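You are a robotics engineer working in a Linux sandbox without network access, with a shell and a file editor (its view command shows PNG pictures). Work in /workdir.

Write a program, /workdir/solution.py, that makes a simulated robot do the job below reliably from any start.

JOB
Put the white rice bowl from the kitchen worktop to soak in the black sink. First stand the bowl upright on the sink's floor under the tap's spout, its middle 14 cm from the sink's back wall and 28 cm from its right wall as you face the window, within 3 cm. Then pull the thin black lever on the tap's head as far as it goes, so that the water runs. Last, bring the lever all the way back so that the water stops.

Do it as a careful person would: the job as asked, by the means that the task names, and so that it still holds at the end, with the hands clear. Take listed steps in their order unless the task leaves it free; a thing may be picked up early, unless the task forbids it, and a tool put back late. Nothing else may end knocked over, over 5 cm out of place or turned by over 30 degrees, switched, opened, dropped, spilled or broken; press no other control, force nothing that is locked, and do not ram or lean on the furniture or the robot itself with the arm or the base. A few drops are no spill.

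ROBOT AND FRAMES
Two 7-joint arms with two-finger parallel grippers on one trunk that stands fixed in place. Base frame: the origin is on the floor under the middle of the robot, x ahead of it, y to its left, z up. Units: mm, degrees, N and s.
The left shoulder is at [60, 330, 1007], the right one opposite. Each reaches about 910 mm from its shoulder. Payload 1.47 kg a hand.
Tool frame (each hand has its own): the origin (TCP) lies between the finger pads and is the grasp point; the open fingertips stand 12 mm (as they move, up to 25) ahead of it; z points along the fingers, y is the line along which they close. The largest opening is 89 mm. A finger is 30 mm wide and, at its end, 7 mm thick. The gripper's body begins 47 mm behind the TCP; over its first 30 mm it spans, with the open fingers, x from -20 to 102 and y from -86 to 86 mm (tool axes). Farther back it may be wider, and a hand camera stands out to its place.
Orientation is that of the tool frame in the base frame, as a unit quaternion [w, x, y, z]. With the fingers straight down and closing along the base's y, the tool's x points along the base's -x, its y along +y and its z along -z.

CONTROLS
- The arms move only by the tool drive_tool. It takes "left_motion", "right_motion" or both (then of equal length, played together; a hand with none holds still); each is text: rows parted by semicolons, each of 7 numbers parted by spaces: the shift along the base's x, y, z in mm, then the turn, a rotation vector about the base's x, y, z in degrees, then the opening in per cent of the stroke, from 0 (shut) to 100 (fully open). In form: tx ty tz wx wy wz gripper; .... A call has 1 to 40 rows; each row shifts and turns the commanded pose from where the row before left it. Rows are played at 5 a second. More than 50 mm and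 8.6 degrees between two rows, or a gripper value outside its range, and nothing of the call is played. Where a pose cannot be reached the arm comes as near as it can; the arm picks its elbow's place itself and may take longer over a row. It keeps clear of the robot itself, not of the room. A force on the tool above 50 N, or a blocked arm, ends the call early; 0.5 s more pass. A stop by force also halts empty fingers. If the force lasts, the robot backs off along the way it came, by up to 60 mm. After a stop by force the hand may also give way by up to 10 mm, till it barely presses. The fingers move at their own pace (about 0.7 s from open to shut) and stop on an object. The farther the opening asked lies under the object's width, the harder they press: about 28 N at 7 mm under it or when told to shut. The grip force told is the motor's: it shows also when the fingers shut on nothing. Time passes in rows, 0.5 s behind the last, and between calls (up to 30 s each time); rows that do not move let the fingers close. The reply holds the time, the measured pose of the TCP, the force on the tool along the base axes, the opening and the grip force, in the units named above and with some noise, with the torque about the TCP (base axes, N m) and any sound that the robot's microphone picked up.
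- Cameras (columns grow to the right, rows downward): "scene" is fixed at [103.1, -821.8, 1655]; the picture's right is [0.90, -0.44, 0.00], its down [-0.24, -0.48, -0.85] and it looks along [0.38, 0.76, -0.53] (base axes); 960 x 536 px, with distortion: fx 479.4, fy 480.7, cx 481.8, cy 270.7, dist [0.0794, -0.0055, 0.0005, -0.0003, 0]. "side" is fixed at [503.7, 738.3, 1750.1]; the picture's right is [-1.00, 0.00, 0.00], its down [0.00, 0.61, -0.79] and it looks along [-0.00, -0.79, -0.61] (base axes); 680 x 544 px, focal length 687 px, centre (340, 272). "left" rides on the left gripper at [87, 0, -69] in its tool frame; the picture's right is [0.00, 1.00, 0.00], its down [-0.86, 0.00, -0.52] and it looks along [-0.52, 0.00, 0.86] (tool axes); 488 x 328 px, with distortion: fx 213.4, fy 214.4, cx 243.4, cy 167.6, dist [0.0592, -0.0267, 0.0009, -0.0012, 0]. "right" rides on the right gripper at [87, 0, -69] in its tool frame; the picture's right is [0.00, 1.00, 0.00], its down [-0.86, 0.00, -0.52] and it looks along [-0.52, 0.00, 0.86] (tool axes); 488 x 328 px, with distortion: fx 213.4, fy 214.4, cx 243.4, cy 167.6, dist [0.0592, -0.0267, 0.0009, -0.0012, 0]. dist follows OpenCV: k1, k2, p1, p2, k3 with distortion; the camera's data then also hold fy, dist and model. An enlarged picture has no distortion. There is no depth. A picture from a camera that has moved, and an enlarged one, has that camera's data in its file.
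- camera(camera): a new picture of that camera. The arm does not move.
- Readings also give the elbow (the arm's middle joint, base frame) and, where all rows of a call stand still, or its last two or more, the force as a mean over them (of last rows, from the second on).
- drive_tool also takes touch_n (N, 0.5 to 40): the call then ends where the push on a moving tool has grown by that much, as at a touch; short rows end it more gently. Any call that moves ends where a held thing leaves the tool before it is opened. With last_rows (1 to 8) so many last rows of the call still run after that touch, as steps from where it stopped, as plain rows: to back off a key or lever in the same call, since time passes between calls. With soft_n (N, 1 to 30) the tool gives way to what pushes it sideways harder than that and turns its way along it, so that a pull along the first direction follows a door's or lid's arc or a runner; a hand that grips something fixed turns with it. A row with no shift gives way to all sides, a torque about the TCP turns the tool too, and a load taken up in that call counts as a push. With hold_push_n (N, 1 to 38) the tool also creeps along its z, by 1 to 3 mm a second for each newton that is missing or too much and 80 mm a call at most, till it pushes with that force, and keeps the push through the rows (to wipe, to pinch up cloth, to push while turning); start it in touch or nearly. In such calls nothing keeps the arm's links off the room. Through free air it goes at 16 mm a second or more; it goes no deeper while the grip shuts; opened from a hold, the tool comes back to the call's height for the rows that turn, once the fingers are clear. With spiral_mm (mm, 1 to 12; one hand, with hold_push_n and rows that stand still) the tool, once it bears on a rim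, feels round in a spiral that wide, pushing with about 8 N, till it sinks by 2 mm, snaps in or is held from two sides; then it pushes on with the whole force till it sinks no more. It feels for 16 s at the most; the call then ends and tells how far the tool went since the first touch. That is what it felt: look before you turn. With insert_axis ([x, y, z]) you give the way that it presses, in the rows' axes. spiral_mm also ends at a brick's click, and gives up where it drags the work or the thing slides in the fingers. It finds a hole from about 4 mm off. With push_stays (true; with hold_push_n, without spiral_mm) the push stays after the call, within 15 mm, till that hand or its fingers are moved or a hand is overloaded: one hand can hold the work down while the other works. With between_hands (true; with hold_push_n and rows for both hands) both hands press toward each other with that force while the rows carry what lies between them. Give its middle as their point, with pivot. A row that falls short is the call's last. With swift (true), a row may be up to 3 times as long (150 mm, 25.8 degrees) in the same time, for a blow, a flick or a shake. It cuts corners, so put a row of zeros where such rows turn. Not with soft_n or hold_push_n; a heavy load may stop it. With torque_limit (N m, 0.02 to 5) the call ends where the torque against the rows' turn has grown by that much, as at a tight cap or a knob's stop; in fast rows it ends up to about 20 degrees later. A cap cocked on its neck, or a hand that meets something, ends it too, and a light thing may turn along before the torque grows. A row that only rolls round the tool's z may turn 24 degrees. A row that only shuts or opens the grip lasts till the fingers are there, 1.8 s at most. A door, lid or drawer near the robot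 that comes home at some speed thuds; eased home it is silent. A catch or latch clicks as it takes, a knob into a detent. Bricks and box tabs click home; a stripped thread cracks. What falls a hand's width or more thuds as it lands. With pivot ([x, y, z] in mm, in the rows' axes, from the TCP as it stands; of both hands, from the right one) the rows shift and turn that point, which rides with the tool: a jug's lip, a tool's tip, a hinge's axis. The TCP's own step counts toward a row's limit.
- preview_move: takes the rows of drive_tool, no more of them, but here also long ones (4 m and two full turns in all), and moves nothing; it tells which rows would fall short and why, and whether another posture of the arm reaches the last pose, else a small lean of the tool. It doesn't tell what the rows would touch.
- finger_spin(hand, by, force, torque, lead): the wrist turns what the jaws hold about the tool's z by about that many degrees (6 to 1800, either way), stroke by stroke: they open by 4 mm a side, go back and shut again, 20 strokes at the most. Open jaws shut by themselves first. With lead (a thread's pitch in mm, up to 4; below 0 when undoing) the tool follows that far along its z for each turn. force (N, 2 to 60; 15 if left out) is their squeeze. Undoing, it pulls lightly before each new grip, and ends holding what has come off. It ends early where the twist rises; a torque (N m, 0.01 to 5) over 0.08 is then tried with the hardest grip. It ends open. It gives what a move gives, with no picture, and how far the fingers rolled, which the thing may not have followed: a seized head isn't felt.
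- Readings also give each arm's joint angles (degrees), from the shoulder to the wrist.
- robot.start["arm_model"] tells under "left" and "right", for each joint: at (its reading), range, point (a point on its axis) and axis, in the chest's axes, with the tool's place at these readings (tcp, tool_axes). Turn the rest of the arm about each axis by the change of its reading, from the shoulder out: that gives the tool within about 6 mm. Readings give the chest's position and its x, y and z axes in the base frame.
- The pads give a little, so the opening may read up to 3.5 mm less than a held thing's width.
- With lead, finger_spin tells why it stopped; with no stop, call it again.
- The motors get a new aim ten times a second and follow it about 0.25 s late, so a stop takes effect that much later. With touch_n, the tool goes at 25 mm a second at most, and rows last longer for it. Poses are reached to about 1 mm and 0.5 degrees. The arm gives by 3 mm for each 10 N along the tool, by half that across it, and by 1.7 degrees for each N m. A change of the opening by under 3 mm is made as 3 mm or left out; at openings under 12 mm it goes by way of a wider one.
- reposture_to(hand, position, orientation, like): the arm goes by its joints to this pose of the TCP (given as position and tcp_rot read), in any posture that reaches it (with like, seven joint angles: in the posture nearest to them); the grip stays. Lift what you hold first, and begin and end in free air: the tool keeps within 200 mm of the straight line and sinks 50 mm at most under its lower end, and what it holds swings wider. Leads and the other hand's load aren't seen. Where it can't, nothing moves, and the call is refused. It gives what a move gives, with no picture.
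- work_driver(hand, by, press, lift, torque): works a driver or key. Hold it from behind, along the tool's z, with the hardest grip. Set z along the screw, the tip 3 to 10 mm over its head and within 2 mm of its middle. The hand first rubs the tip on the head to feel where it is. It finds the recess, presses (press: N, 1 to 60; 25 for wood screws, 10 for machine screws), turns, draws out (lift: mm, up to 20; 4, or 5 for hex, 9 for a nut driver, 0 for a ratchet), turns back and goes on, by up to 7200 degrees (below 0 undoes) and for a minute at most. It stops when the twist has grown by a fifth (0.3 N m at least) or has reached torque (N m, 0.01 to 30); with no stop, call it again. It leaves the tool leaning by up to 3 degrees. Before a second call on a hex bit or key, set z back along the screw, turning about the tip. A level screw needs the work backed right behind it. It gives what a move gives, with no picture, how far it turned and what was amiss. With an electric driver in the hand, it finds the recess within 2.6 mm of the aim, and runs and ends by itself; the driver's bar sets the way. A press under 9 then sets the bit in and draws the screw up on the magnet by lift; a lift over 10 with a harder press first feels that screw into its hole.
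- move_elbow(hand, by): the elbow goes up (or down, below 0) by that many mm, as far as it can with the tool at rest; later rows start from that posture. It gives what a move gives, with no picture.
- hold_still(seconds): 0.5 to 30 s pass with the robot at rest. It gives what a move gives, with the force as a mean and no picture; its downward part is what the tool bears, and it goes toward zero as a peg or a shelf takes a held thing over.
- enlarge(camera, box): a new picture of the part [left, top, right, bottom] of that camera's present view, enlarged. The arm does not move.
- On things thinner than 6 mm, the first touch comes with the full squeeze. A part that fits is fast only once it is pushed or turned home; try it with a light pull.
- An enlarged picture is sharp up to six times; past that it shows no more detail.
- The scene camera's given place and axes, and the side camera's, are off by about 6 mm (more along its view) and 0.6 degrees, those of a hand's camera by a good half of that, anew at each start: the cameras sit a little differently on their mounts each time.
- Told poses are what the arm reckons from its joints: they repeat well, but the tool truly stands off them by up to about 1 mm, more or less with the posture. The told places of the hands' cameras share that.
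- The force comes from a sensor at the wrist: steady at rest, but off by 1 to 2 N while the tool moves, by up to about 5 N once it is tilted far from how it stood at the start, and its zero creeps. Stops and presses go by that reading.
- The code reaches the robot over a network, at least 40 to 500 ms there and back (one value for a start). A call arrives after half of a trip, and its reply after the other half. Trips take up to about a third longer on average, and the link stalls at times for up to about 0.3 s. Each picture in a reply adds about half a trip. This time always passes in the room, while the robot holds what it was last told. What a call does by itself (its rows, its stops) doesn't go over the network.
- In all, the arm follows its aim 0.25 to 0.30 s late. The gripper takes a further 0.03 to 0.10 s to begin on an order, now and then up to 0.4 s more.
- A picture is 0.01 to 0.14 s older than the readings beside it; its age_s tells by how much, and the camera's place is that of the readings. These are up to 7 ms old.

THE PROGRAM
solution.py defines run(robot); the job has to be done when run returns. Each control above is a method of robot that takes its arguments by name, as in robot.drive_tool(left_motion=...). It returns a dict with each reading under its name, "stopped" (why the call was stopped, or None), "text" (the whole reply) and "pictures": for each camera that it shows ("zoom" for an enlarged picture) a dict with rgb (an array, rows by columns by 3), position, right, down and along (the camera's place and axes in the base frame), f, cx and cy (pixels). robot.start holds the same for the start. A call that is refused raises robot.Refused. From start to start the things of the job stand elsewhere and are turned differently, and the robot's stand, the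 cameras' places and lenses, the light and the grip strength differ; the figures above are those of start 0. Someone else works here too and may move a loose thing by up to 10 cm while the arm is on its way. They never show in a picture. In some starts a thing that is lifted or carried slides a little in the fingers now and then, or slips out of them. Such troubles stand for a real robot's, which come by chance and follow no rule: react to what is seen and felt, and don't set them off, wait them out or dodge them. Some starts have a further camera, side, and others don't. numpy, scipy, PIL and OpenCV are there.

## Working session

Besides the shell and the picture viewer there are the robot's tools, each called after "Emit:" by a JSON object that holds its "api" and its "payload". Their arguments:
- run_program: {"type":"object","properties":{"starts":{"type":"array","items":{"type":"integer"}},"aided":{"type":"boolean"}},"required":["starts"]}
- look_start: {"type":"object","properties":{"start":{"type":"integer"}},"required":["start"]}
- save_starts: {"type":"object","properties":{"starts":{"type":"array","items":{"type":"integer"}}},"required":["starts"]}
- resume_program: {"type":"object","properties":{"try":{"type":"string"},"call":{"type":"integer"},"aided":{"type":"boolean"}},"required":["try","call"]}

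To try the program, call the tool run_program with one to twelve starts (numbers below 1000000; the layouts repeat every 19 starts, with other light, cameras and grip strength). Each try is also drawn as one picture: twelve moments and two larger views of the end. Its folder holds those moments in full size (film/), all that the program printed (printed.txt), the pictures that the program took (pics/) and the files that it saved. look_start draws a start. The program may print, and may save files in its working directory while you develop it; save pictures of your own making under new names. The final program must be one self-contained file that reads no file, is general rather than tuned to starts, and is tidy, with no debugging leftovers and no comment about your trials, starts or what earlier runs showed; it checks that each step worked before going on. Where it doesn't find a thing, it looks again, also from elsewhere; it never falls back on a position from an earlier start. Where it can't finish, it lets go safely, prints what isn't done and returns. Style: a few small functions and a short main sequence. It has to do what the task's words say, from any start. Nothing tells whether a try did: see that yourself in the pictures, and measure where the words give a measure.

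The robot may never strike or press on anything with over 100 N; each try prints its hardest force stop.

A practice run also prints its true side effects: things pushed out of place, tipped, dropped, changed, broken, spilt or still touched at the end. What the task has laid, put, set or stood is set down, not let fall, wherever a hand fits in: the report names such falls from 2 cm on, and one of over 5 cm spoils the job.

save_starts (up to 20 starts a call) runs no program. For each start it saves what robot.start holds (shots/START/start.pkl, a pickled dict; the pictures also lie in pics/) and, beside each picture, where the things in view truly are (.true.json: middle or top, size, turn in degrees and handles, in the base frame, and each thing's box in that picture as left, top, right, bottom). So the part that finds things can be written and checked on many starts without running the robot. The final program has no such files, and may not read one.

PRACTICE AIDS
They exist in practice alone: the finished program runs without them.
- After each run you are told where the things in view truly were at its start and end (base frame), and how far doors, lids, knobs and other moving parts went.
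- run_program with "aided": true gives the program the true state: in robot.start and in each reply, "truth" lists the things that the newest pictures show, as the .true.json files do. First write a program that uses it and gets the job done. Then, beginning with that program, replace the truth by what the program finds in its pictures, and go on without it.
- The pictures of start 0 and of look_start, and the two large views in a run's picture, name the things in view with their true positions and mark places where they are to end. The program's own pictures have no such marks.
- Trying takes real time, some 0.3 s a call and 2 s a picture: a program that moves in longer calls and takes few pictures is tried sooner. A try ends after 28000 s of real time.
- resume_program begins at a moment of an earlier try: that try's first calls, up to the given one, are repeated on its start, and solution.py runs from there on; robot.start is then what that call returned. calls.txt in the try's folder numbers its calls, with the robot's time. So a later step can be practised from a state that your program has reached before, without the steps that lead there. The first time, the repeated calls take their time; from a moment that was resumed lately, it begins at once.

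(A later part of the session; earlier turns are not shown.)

View /workdir/pics/m_scene0.png

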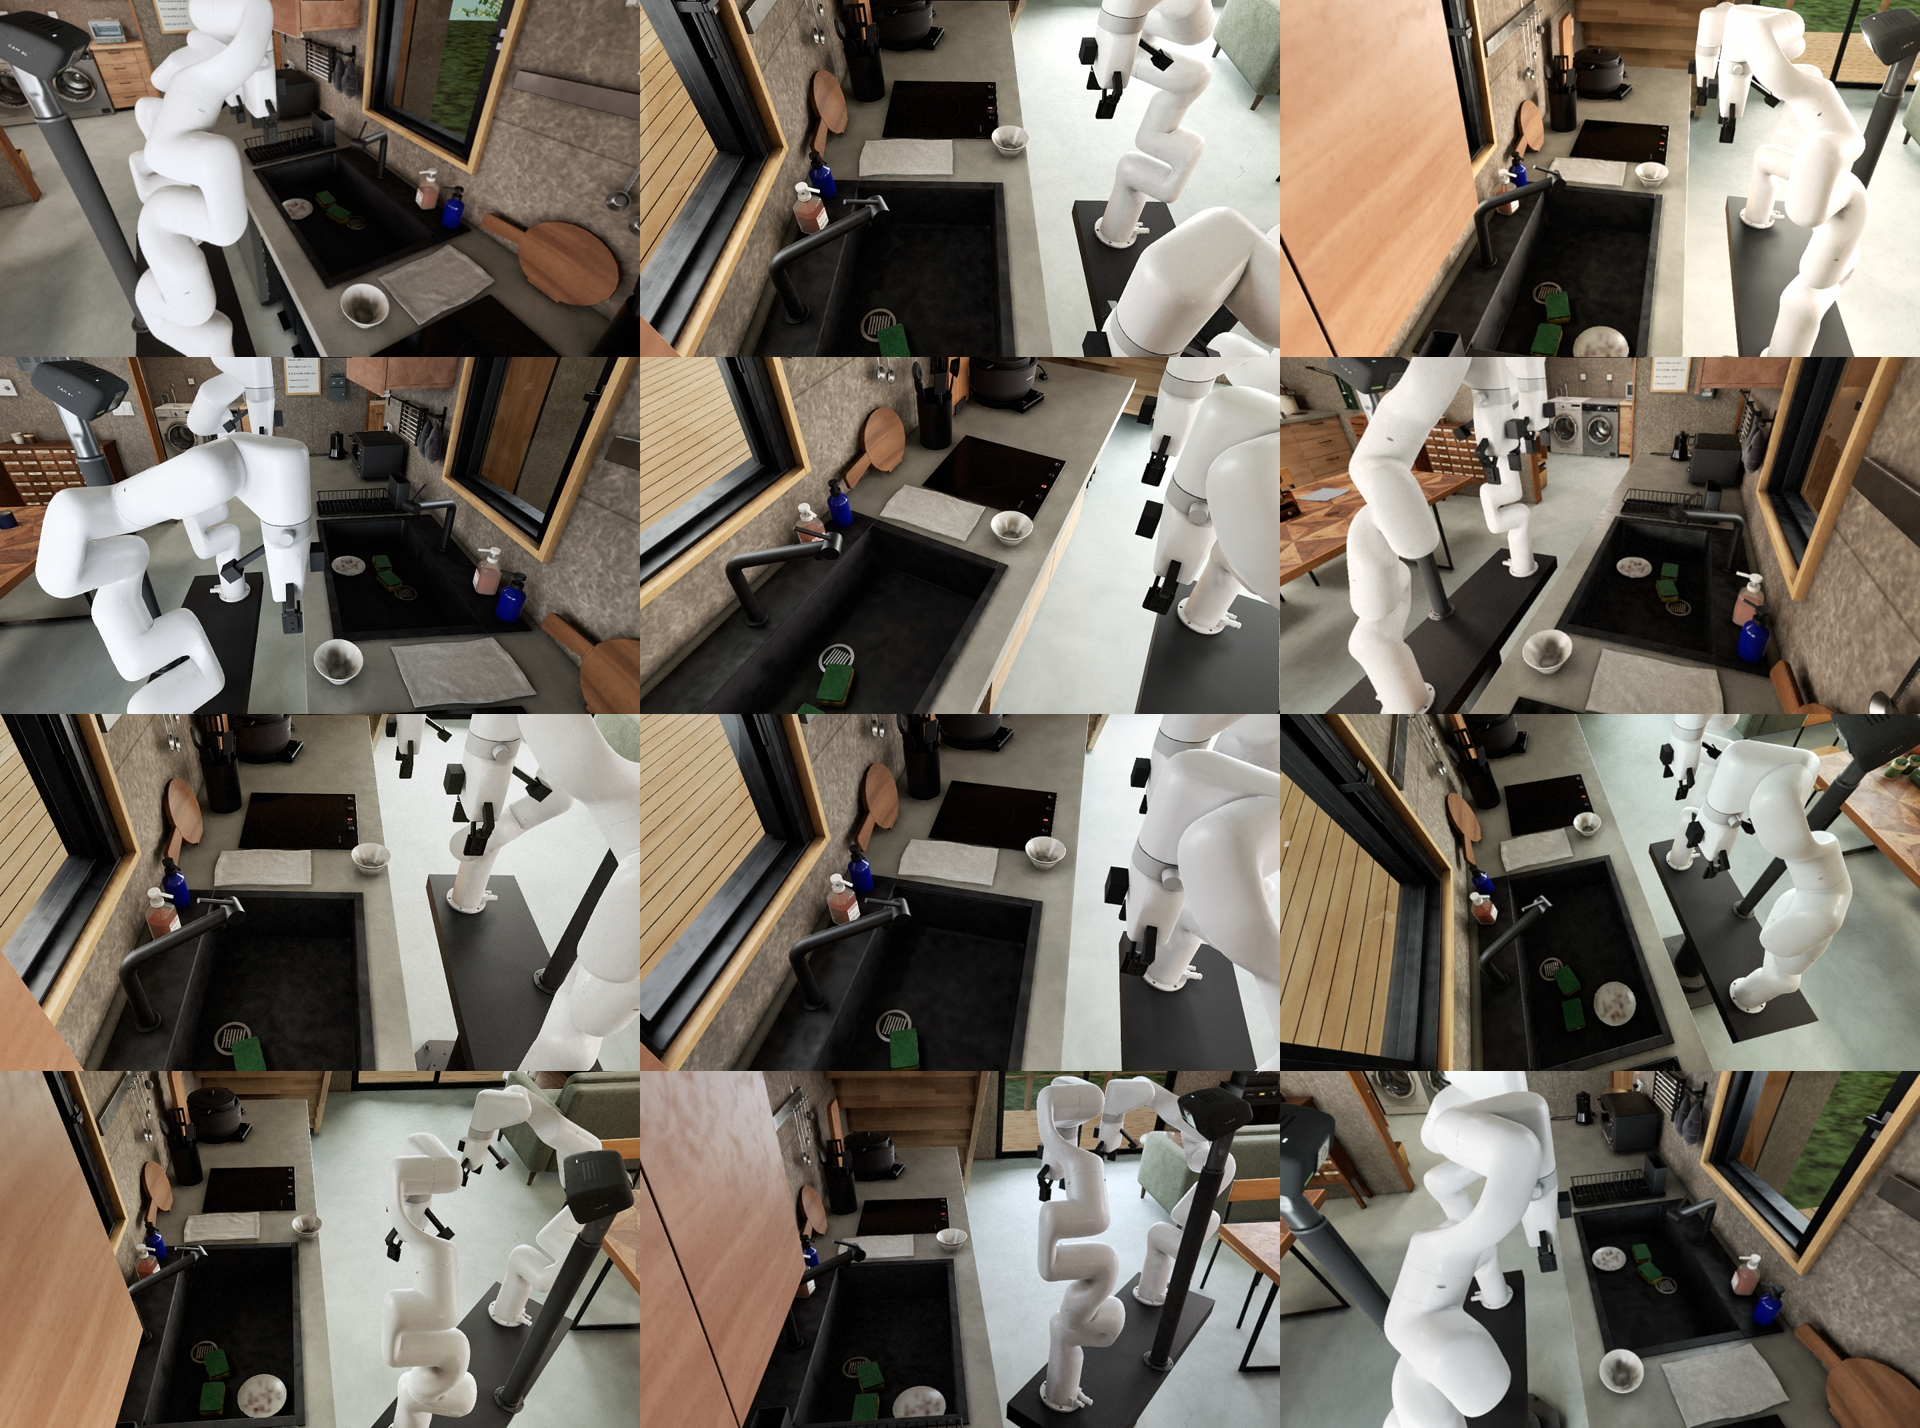

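View /workdir/pics/m_right0.png

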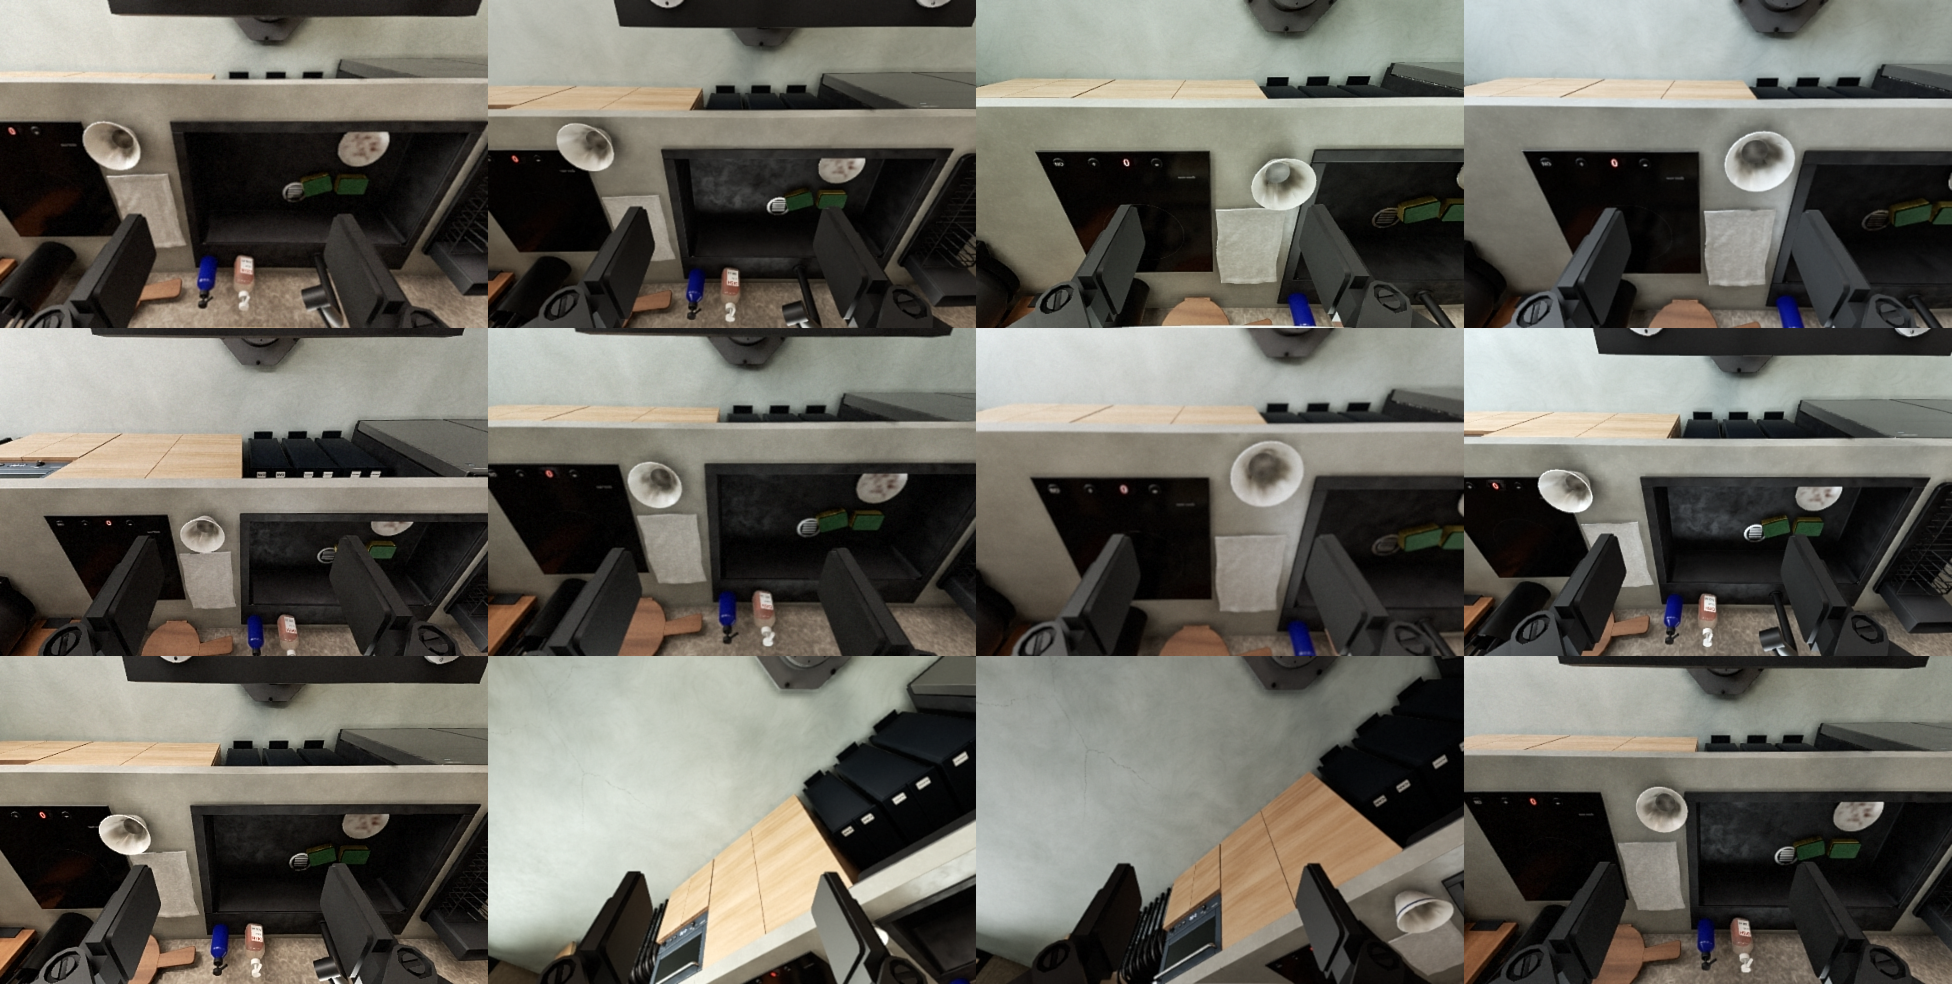

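View /workdir/pics/m_left0.png

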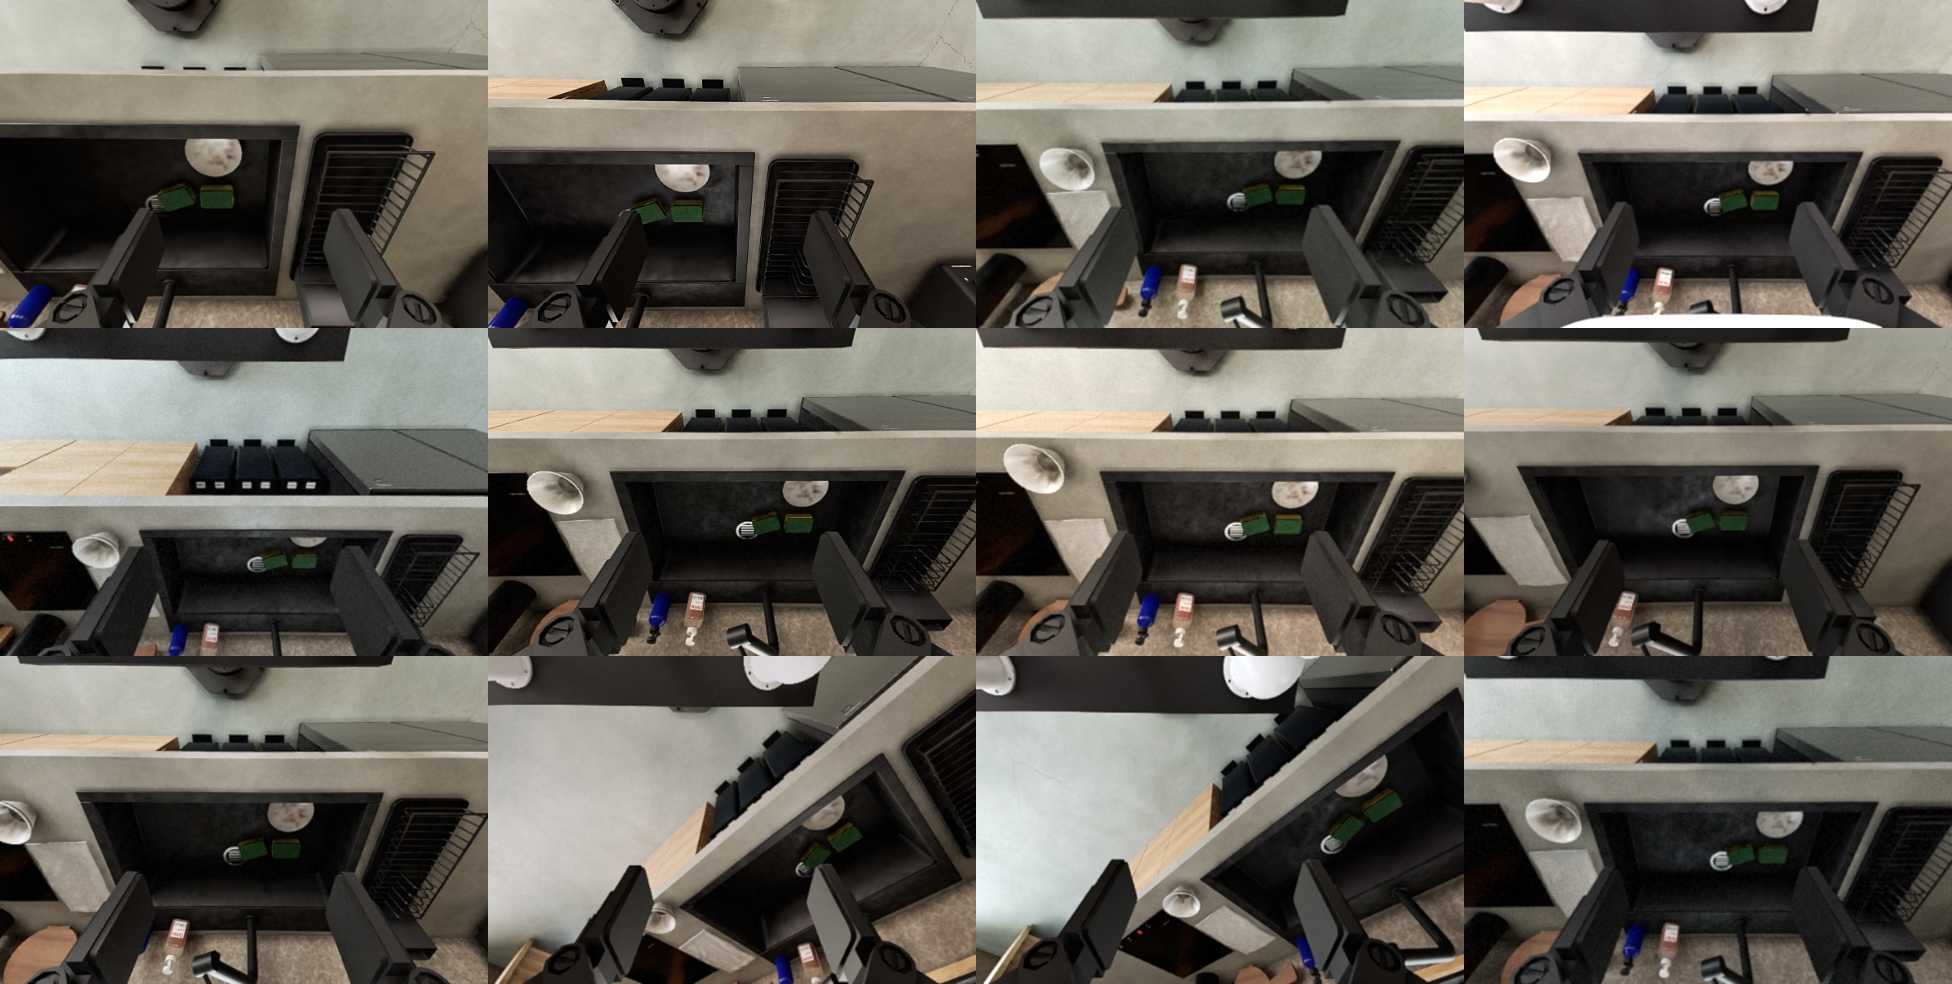

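View /workdir/pics/m_scene1.png

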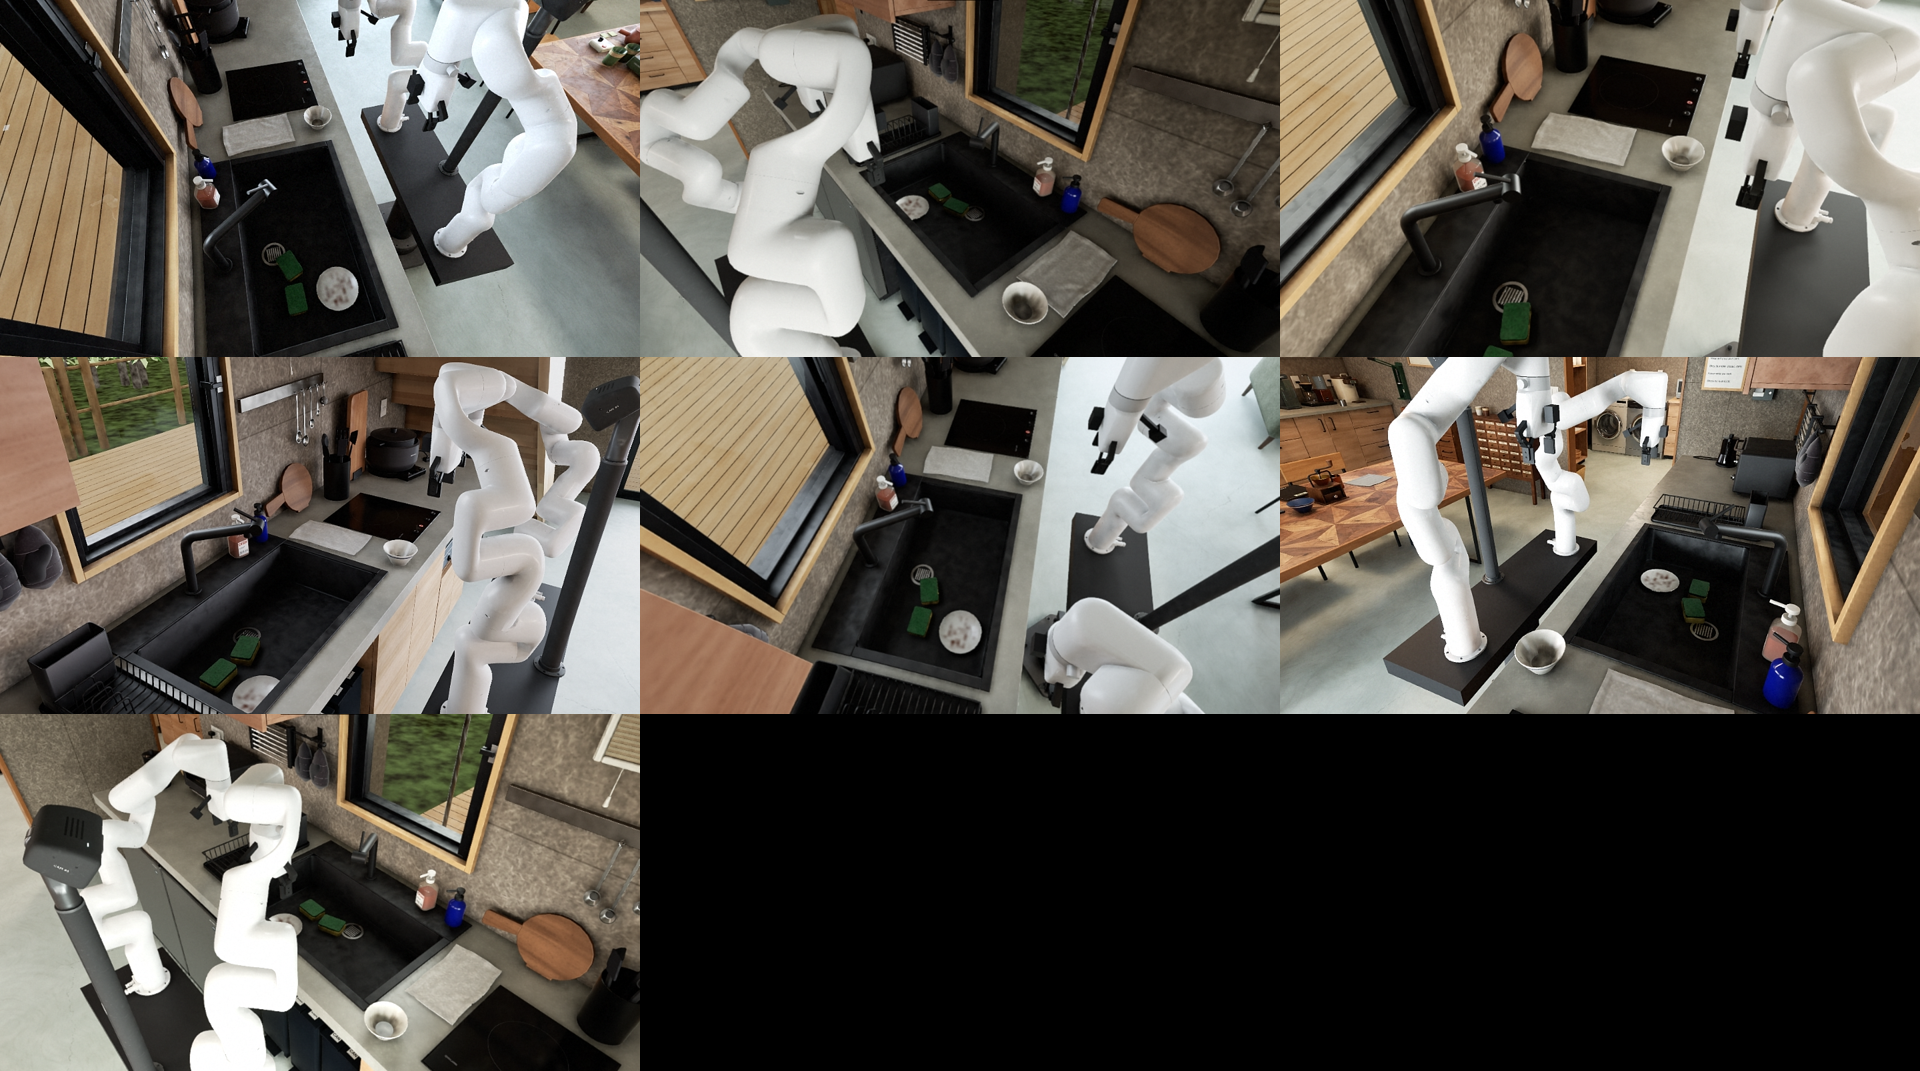

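```bash
cd /workdir; cat > solution.py <<'EOF'
import numpy as np, time
from PIL import Image
def run(robot):
    def show(tag, r):
        print(tag, {k:v for k,v in r.items() if k not in ('pictures','text','arm_model','truth')}, list(r.get('pictures',{})))
        print(r['text'])
    r=robot.enlarge(camera='side', box=[150,230,270,326]); show('enl',r)
    print({k:(v.shape if k=='rgb' else v) for k,v in r['pictures']['zoom'].items()})
    r=robot.enlarge(camera='side', box=[330,180,444,271])
    r=robot.enlarge(camera='scene', box=[480,165,640,255])
    r=robot.enlarge(camera='scene', box=[470,415,630,505])
    r=robot.enlarge(camera='right', box=[60,110,170,184])
    print({k:(v.shape if k=='rgb' else v) for k,v in r['pictures']['zoom'].items()})
    r=robot.preview_move(right_motion='200 0 0 0 0 0 100; 900 0 0 0 0 0 100'); print(r)
    r=robot.drive_tool(right_motion='20 0 0 0 0 0 100;20 0 0 0 0 0 100'); show('drive',r)
    r=robot.hold_still(seconds=0.5); show('hold',r)
    r=robot.camera(camera='right'); show('cam',r)
    r=robot.move_elbow(hand='right', by=-30); show('elbow',r)
    r=robot.reposture_to(hand='right', position=[400,-150,1300], orientation=[0,0,1,0]); show('rep',r)
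    print([a for a in dir(robot) if not a.startswith('_')])
EOF
```

```text
(no output)
```

Emit:
{"api": "run_program", "payload": {"starts": [0]}}

```text
start 0: the program ran to its end; ended at 8 s after 11 calls; force stops 0; side effects: none; picture: runs/002_start0/film.png
truly, at the start (base frame, mm): rice bowl middle [416.0, -414.0, 959.0], turned 89.0 degrees; kitchen sink top [595.0, 65.0, 775.0], turned -90.0 degrees; kitchen tap lever middle [685.0, 38.0, 1211.0], turned to -0.0 degrees (shut 0.0, open 40.0)
truly, at the end (base frame, mm): rice bowl middle [416.0, -414.0, 959.0], turned 89.0 degrees; kitchen sink top [595.0, 65.0, 775.0], turned -90.0 degrees; kitchen tap lever middle [685.0, 38.0, 1211.0], turned to -0.0 degrees (shut 0.0, open 40.0)
truly, parts that move: kitchen tap lever turns from 0 (shut) to 40 (open) degrees: -0 at the start, -0 to -0 on the way, -0 at the end
 'right_gripper_force': 0.0, 'right_joint angles': [16.0, 12.2, 35.2, 28.6, -10.9, 141.0, -138.0], 'right_elbow': [151.1, -272.0, 1283.9], 'right hand out of reach, approached as far as the arm can': 'row 1', 'chest position': [0.0, 0.1, 1007.1], 'chest axes': [[1.0, 0.0, 0.0], [0.0, 1.0, 0.0], [0.0, 0.0, 1.0]]} []
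t: 6.6
left_position: [327.4, 329.8, 1229.3]
left_tcp_rot: [0.0, 0.0, 1.0, 0.0]
left_force: [0.2, 0.3, 0.0]
left_torque: [-0.04, 0.05, -0.01]
left_width: 88.8
left_gripper_force: 0.1
left_joint angles: [86.5, -50.9, -32.7, 97.1, -30.7, 124.7, -134.2]
left_elbow: [76.0, 531.1, 1225.9]
right_position: [333.9, -127.8, 1351.2]
right_tcp_rot: [-0.001, -0.001, 1.0, 0.0]
right_force: [0.1, -0.1, -0.2]
right_torque: [0.0, 0.01, 0.0]
right_width: 88.8
right_gripper_force: 0.0
right_joint angles: [16.0, 12.2, 35.2, 28.6, -10.9, 141.0, -138.0]
right_elbow: [151.1, -272.0, 1283.9]
right hand out of reach, approached as far as the arm can: row 1
chest position: [0.0, 0.1, 1007.1]
chest axes: [[1.0, 0.0, 0.0], [0.0, 1.0, 0.0], [0.0, 0.0, 1.0]]
rep {'stopped': None, 't': 8.1, 'left_position': [327.5, 329.8, 1229.3], 'left_tcp_rot': [0.0, 0.0, 1.0, 0.0], 'left_force': [0.2, 0.4, 0.0], 'left_torque': [-0.05, 0.03, -0.01], 'left_width': 88.8, 'left_gripper_force': 0.1, 'left_joint angles': [86.5, -50.9, -32.7, 97.1, -30.7, 124.7, -134.3], 'left_elbow': [76.0, 531.1, 1225.9], 'right_position': [399.6, -150.2, 1299.6], 'right_tcp_rot': [-0.003, 0.0, 1.0, -0.002], 'right_force': [0.0, 0.0, -0.2], 'right_torque': [0.0, 0.0, 0.0], 'right_width': 88.8, 'right_gripper_force': 0.1, 'right_joint angles': [0.2, 2.1, 29.3, 55.9, -1.2, 122.7, -151.2], 'right_elbow': [116.1, -304.1, 1298.1], 'chest position': [0.0, 0.1, 1007.1], 'chest axes': [[1.0, 0.0, 0.0], [0.0, 1.0, 0.0], [0.0, 0.0, 1.0]]} []
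t: 8.1
left_position: [327.5, 329.8, 1229.3]
left_tcp_rot: [0.0, 0.0, 1.0, 0.0]
left_force: [0.2, 0.4, 0.0]
left_torque: [-0.05, 0.03, -0.01]
left_width: 88.8
left_gripper_force: 0.1
left_joint angles: [86.5, -50.9, -32.7, 97.1, -30.7, 124.7, -134.3]
left_elbow: [76.0, 531.1, 1225.9]
right_position: [399.6, -150.2, 1299.6]
right_tcp_rot: [-0.003, 0.0, 1.0, -0.002]
right_force: [0.0, 0.0, -0.2]
right_torque: [0.0, 0.0, 0.0]
right_width: 88.8
right_gripper_force: 0.1
right_joint angles: [0.2, 2.1, 29.3, 55.9, -1.2, 122.7, -151.2]
right_elbow: [116.1, -304.1, 1298.1]
chest position: [0.0, 0.1, 1007.1]
chest axes: [[1.0, 0.0, 0.0], [0.0, 1.0, 0.0], [0.0, 0.0, 1.0]]
['Refused', 'start']
```

```bash
cd /workdir; ls -R runs/002_start0 | head -60; cat runs/002_start0/calls.txt; grep -v -E '^(left_|right_|chest|t:)' runs/002_start0/printed.txt | cut -c1-1500
```

```text
runs/002_start0:
calls.txt
film
film.png
pics
printed.txt
solution.py

runs/002_start0/film:
00_0s.png
01_0s.png
02_0s.png
03_7s.png
04_7s.png
05_7s.png
06_7s.png
07_7s.png
08_7s.png
09_8s.png
10_8s.png
11_8s.png

runs/002_start0/pics:
000_left.json
000_left.png
000_right.json
000_right.png
000_scene.json
000_scene.png
000_side.json
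000_side.png
001_zoom.json
001_zoom.png
002_zoom.json
002_zoom.png
003_zoom.json
003_zoom.png
004_zoom.json
004_zoom.png
005_zoom.json
005_zoom.png
009_right.json
009_right.png
1 0.1 s enlarge
2 0.5 s enlarge
3 0.7 s enlarge
4 1.1 s enlarge
5 1.3 s enlarge
6 1.6 s preview_move
7 2.9 s drive_tool
8 4.1 s hold_still
9 4.3 s camera
10 6.6 s move_elbow
11 8.1 s reposture_to
enl {'stopped': None, '5.67 times; it has an f, cx and cy of its own': ''} ['zoom']
5.67 times; it has an f, cx and cy of its own
{'position': array([ 503.7,  738.3, 1750.1]), 'right': array([-1.    ,  0.0015,  0.    ]), 'down': array([ 0.0009,  0.6106, -0.7919]), 'along': array([-0.0012, -0.7919, -0.6106]), 'f': 3893.1, 'cx': 1076.7, 'cy': 238.0, 'age_s': 0.133, 'rgb': (544, 680, 3)}
{'position': array([ 207.7, -129.2, 1421.1]), 'right': array([-2.e-04,  1.e+00, -8.e-04]), 'down': array([8.570e-01, 6.000e-04, 5.153e-01]), 'along': array([ 5.153e-01, -6.000e-04, -8.570e-01]), 'f': 958.3, 'cx': 806.2, 'cy': 254.8, 'age_s': 0.135, 'rgb': (327, 488, 3)}
{'stopped': None, 'text': 'right hand would fall short: row 1, 2 (row 1: the arm is stretched; short by 151.0 mm and 0.0 degrees; no clear posture reaches the last pose from here)', 'right hand would fall short': 'row 1, 2 (row 1: the arm is stretched; short by 151.0 mm and 0.0 degrees; no clear posture reaches the last pose from here)', 'pictures': {}}
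drive {'stopped': None, 't': 2.9, 'left_position': [327.5, 329.9, 1229.2], 'left_tcp_rot': [0.0, 0.0, 1.0, 0.0], 'left_force': [0.2, 0.3, 0.1], 'left_torque': [-0.04, 0.03, 0.0], 'left_width': 88.8, 'left_gripper_force': 0.1, 'left_joint angles': [86.5, -50.9, -32.7, 97.1, -30.7, 124.7, -134.2], 'left_elbow': [76.0, 531.1, 1225.9], 'right_position': [334.1, -127.7, 1351.2], 'right_tcp_rot': [-0.001, 0.0, 1.0, 0.0], 'right_force': [0.2, -0.1, -0.2], 'right_torque': [0.01, 0.02, 0.0], 'right_width': 88.8, 'right_gripper_force': 0.0, 'right_joint angles': [35.3, 10.3, 1.7, 29.7, -0.4, 140.0, -143.4], 'right_elbow': [144.1, -268.9, 1286.1], "right joints allow a turn about the tool's z of": [320.0, -30.0], 'chest position': [0.1, 0.2, 1007.1], 'chest axes': [[1.0, 0.0, 0.0], [0.0, 1.0, -0.0001], [0.0, 0.0001, 1.0]]} []
right joints allow a turn about the tool's z of: [320.0, -30.0]
hold {'stopped': None, 't': 4.1, 'left_position': [327.4, 329.8, 1229.3], 'left_tcp_rot': [0.0, 0.0, 1.0, 0.0], 'left_force': [0.2, 0.2, 0.0], 'left_mean force': [0.15, 0.22, -0.02], 'left_torque': [-0.03, 0.02, 0.0], 'left_width': 88.8, 'left_gripper_force': 0.1, 'left_joint angles': [86.5, -50.9, -32.7, 97.1, -30.7, 124.7, -134.2], 'left_elbow': [76.0, 531.1, 1225.9], 'right_position': [333.7, -127.8, 1351.2], 'right_tcp_rot': [-0.001, -0.001, 1.0, 0.0], 'right_force': [0.1, -0.2, -0.1], 'right_mean force': [0.0, -0.12, -0.02], 'right_torque': [0.03, 0.0, 0.0], 'right_width': 88.8, 'right_gripper_force': 0.0, 'right_joint angles': [35.4, 10.2, 1.7, 29.8, -0.4, 140.0, -143.4], 'right_elbow': [144.1, -268.9, 1286.1], 'chest position': [0.0, 0.1, 1007.1], 'chest axes': [[1.0, 0.0, 0.0], [0.0, 1.0, 0.0], [0.0, 0.0, 1.0]]} []
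cam {'stopped': None, 'taken': ''} ['right']
taken
elbow {'stopped': None, 't': 6.6, 'left_position': [327.4, 329.8, 1229.3], 'left_tcp_rot': [0.0, 0.0, 1.0, 0.0], 'left_force': [0.2, 0.3, 0.0], 'left_torque': [-0.04, 0.05, -0.01], 'left_width': 88.8, 'left_gripper_force': 0.1, 'left_joint angles': [86.5, -50.9, -32.7, 97.1, -30.7, 124.7, -134.2], 'left_elbow': [76.0, 531.1, 1225.9], 'right_position': [333.9, -127.8, 1351.2], 'right_tcp_rot': [-0.001, -0.001, 1.0, 0.0], 'right_force': [0.1, -0.1, -0.2], 'right_torque': [0.0, 0.01, 0.0], 'right_width': 88.8, 'right_gripper_force': 0.0, 'right_joint angles': [16.0, 12.2, 35.2, 28.6, -10.9, 141.0, -138.0], 'right_elbow': [151.1, -272.0, 1283.9], 'right hand out of reach, approached as far as the arm can': 'row 1', 'chest position': [0.0, 0.1, 1007.1], 'chest axes': [[1.0, 0.0, 0.0], [0.0, 1.0, 0.0], [0.0, 0.0, 1.0]]} []
right hand out of reach, approached as far as the arm can: row 1
rep {'stopped': None, 't': 8.1, 'left_position': [327.5, 329.8, 1229.3], 'left_tcp_rot': [0.0, 0.0, 1.0, 0.0], 'left_force': [0.2, 0.4, 0.0], 'left_torque': [-0.05, 0.03, -0.01], 'left_width': 88.8, 'left_gripper_force': 0.1, 'left_joint angles': [86.5, -50.9, -32.7, 97.1, -30.7, 124.7, -134.3], 'left_elbow': [76.0, 531.1, 1225.9], 'right_position': [399.6, -150.2, 1299.6], 'right_tcp_rot': [-0.003, 0.0, 1.0, -0.002], 'right_force': [0.0, 0.0, -0.2], 'right_torque': [0.0, 0.0, 0.0], 'right_width': 88.8, 'right_gripper_force': 0.1, 'right_joint angles': [0.2, 2.1, 29.3, 55.9, -1.2, 122.7, -151.2], 'right_elbow': [116.1, -304.1, 1298.1], 'chest position': [0.0, 0.1, 1007.1], 'chest axes': [[1.0, 0.0, 0.0], [0.0, 1.0, 0.0], [0.0, 0.0, 1.0]]} []
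['Refused', 'start']
```

```bash
cd /workdir; python3 -c "
from PIL import Image
im=Image.new('RGB',(1640,1090))
p='runs/002_start0/pics/'
im.paste(Image.open(p+'001_zoom.png'),(0,0))
im.paste(Image.open(p+'002_zoom.png'),(0,545))
im.paste(Image.open(p+'003_zoom.png'),(680,0))
im.paste(Image.open(p+'004_zoom.png'),(680,545))
im.save('pics/a.png')"
```

```text
(no output)
```

View /workdir/pics/a.png

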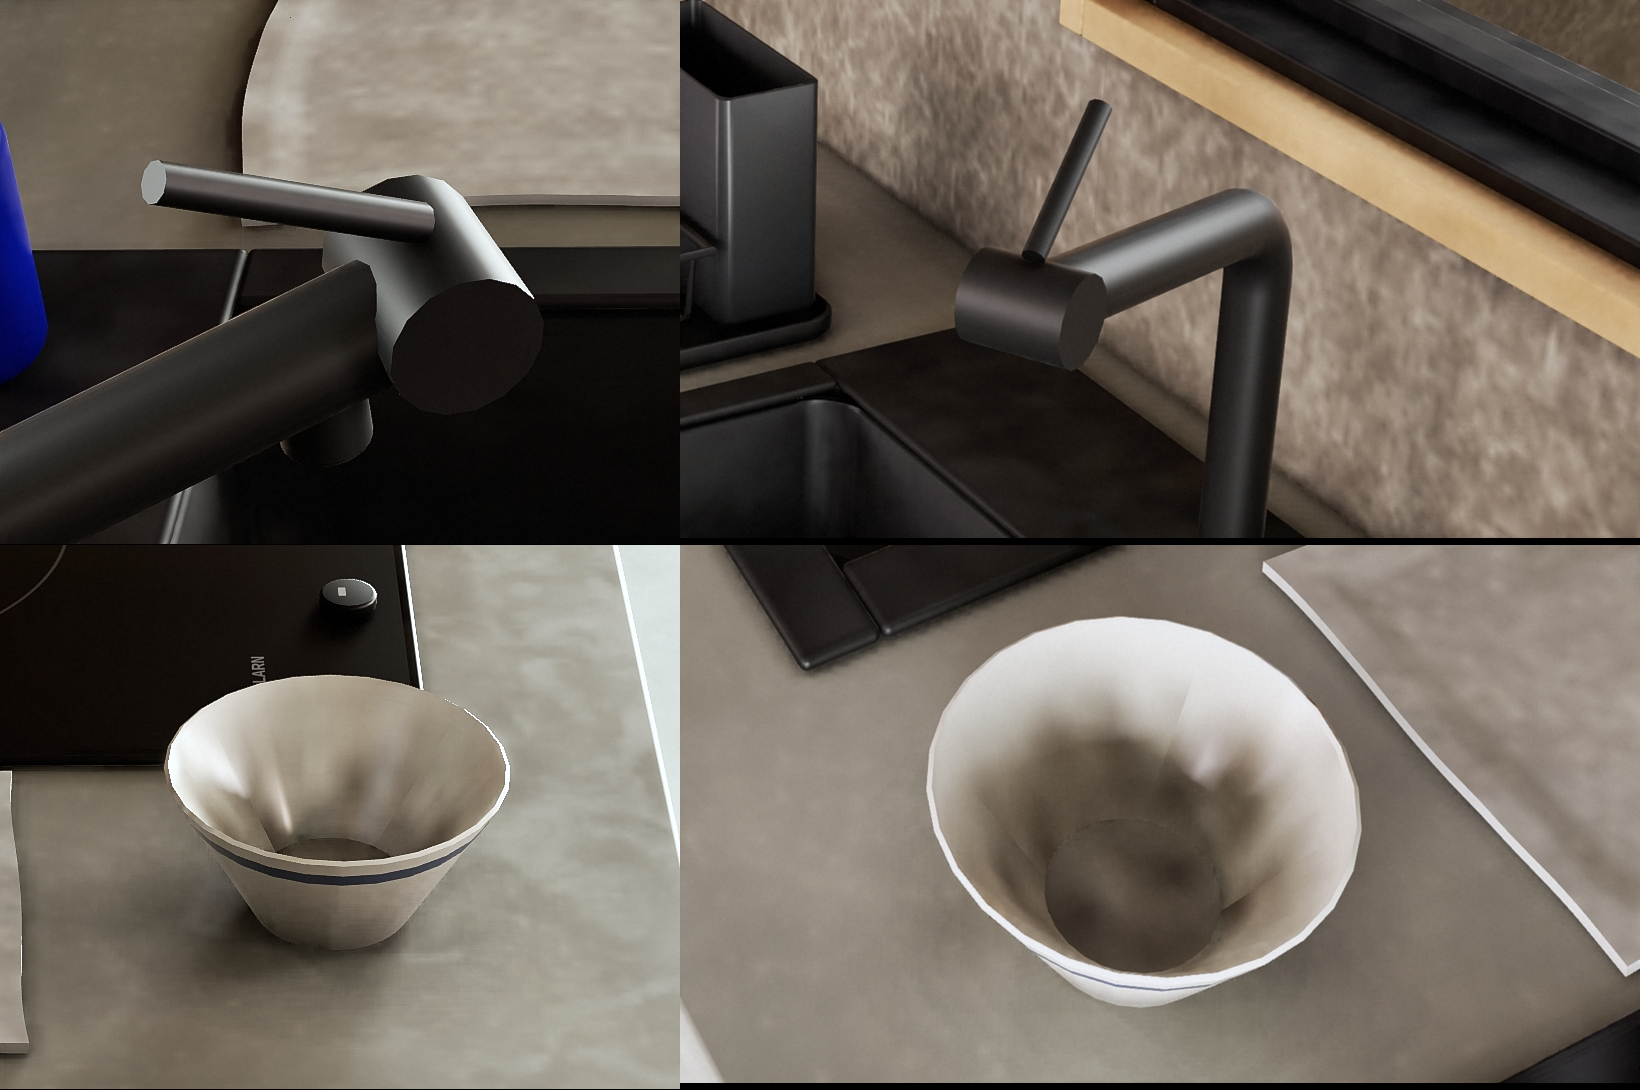

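```bash
mkdir -p /workdir/dev; cd /workdir; cat > dev/lib.py <<'EOF'
import pickle, json, numpy as np, cv2
from scipy.spatial.transform import Rotation as Rot
from PIL import Image
def load(s):
    d=pickle.load(open(f'/workdir/shots/{s}/start.pkl','rb'))
    t={x['name']:x for x in json.load(open(f'/workdir/shots/{s}/pics/000_scene.true.json'))['things']}
    return d,t
def loadpic(path):
    p=json.load(open(path+'.json'))
    for k in ('position','right','down','along','dist'):
        if k in p: p[k]=np.array(p[k],float)
    p['rgb']=np.array(Image.open(path+'.png').convert('RGB'))
    return p
def project(p,X):
    X=np.asarray(X,float)-p['position']
    z=X@p['along']; x=X@p['right']/z; y=X@p['down']/z
    if 'dist' in p:
        k1,k2,p1,p2,k3=p['dist']; r=x*x+y*y; g=1+r*(k1+r*(k2+r*k3))
        x,y=x*g+2*p1*x*y+p2*(r+2*x*x), y*g+p1*(r+2*y*y)+2*p2*x*y
    return np.stack([p['f']*x+p['cx'],p.get('fy',p['f'])*y+p['cy']],-1)
def ray(p,u,v):
    K=np.array([[p['f'],0,p['cx']],[0,p.get('fy',p['f']),p['cy']],[0,0,1.]])
    x,y=cv2.undistortPoints(np.array([[[u,v]]],float),K,p.get('dist',np.zeros(5))).ravel()
    d=x*p['right']+y*p['down']+p['along']; return d/np.linalg.norm(d)
def onplane(p,u,v,z):
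    d=ray(p,u,v); return p['position']+d*(z-p['position'][2])/d[2]
def tri(obs):
    A=np.zeros((3,3));b=np.zeros(3)
    for p,u,v in obs:
        d=ray(p,u,v);M=np.eye(3)-np.outer(d,d);A+=M;b+=M@p['position']
    return np.linalg.solve(A,b)
def kframe(t):
    s=t['kitchen sink']; a=np.radians(s['yaw']+90)
    R=Rot.from_rotvec([0,0,a]).as_matrix(); o=np.array([s['top'][0],s['top'][1],0.])
    return R,o
def rectify(p,R,o,z,xr,yr,res):
    xs=np.arange(xr[1],xr[0],-res); ys=np.arange(yr[1],yr[0],-res)
    X,Y=np.meshgrid(xs,ys,indexing='ij')
    P=np.stack([X,Y,np.full_like(X,z,dtype=float)],-1)@R.T+o
    uv=project(p,P).astype(np.float32)
    return cv2.remap(p['rgb'],uv[...,0],uv[...,1],cv2.INTER_LINEAR)
EOF
cat > dev/a1.py <<'EOF'
from lib import *
ims=[]
for s,c in ((5,'left'),(8,'right'),(12,'scene'),(9,'left')):
    d,t=load(s); R,o=kframe(t)
    im=rectify(d['pictures'][c],R,o,931,(-400,400),(-800,700),1.6)
    im=np.ascontiguousarray((255*(im/255.)**0.6).astype(np.uint8))
    for x in range(-400,401,100): cv2.putText(im,str(x),(0,int((400-x)/1.6)),0,0.4,(255,255,0)); cv2.line(im,(0,int((400-x)/1.6)),(2000,int((400-x)/1.6)),(90,90,0))
    for y in range(-800,701,100): cv2.putText(im,str(y),(int((700-y)/1.6),12),0,0.4,(255,255,0)); cv2.line(im,(int((700-y)/1.6),0),(int((700-y)/1.6),2000),(90,90,0))
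    ims.append(im)
Image.fromarray(np.vstack([np.hstack(ims[:2]),np.hstack(ims[2:])])).save('../pics/a.png')
for s in range(19):
    d,t=load(s);R,o=kframe(t)
    print(s,'bowl K',((np.array(t['rice bowl']['centre'])-o)@R).round(),'pivot',((np.array(t['kitchen tap lever']['pivot'])-o)@R).round(),'robot',(-o@R).round(), 'Lsh',((np.array([60,330,0])-o)@R).round(),'Rsh',((np.array([60,-330,0])-o)@R).round())
EOF
cd dev; python3 a1.py
```

```text
0 bowl K [-179. -479.  959.] pivot [  65.  -45. 1171.] robot [-595.  -65.    0.] Lsh [-535.  265.    0.] Rsh [-535. -395.    0.]
1 bowl K [-248. -509.  959.] pivot [  65.  -45. 1171.] robot [-645.  -15.    0.] Lsh [-585.  315.    0.] Rsh [-585. -345.    0.]
2 bowl K [-174. -430.  959.] pivot [  65.  -45. 1171.] robot [-645. -215.    0.] Lsh [-585.  115.    0.] Rsh [-585. -545.    0.]
3 bowl K [-224. -461.  959.] pivot [  65.  -45. 1171.] robot [-645. -215.    0.] Lsh [-585.  115.    0.] Rsh [-585. -545.    0.]
4 bowl K [-186. -463.  959.] pivot [  65.  -45. 1171.] robot [-795. -265.    0.] Lsh [-735.   65.    0.] Rsh [-735. -595.    0.]
5 bowl K [-189. -470.  959.] pivot [  65.  -45. 1171.] robot [-645. -215.    0.] Lsh [-585.  115.    0.] Rsh [-585. -545.    0.]
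6 bowl K [-247. -470.  959.] pivot [  65.  -45. 1171.] robot [-645. -215.    0.] Lsh [-585.  115.    0.] Rsh [-585. -545.    0.]
7 bowl K [-207. -523.  959.] pivot [  65.  -45. 1171.] robot [-645.  -15.    0.] Lsh [-585.  315.    0.] Rsh [-585. -345.    0.]
8 bowl K [-165. -515.  959.] pivot [  65.  -45. 1171.] robot [-645.  -65.    0.] Lsh [-585.  265.    0.] Rsh [-585. -395.    0.]
9 bowl K [-259. -407.  959.] pivot [  64.  -45. 1171.] robot [-795.  135.    0.] Lsh [-520.  326.    0.] Rsh [-986. -141.    0.]
10 bowl K [-218. -443.  959.] pivot [  65.  -45. 1171.] robot [-795.  -65.    0.] Lsh [-519.  126.    0.] Rsh [-986. -341.    0.]
11 bowl K [-197. -411.  959.] pivot [  65.  -45. 1171.] robot [-645. -215.    0.] Lsh [-585.  115.    0.] Rsh [-585. -545.    0.]
12 bowl K [-186. -460.  959.] pivot [  65.  -45. 1171.] robot [-645. -215.    0.] Lsh [-585.  115.    0.] Rsh [-585. -545.    0.]
13 bowl K [-143. -480.  959.] pivot [  65.  -45. 1171.] robot [-645.  -15.    0.] Lsh [-585.  315.    0.] Rsh [-585. -345.    0.]
14 bowl K [-225. -457.  959.] pivot [  65.  -45. 1171.] robot [-645. -215.    0.] Lsh [-585.  115.    0.] Rsh [-585. -545.    0.]
15 bowl K [-225. -445.  959.] pivot [  65.  -45. 1171.] robot [-645. -415.    0.] Lsh [-585.  -85.    0.] Rsh [-585. -745.    0.]
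16 bowl K [-225. -445.  959.] pivot [  65.  -45. 1171.] robot [-645.  -15.    0.] Lsh [-585.  315.    0.] Rsh [-585. -345.    0.]
17 bowl K [-225. -445.  959.] pivot [  65.  -45. 1171.] robot [-645.  -15.    0.] Lsh [-585.  315.    0.] Rsh [-585. -345.    0.]
18 bowl K [-225. -445.  959.] pivot [  65.  -45. 1171.] robot [-645.  -15.    0.] Lsh [-585.  315.    0.] Rsh [-585. -345.    0.]
```

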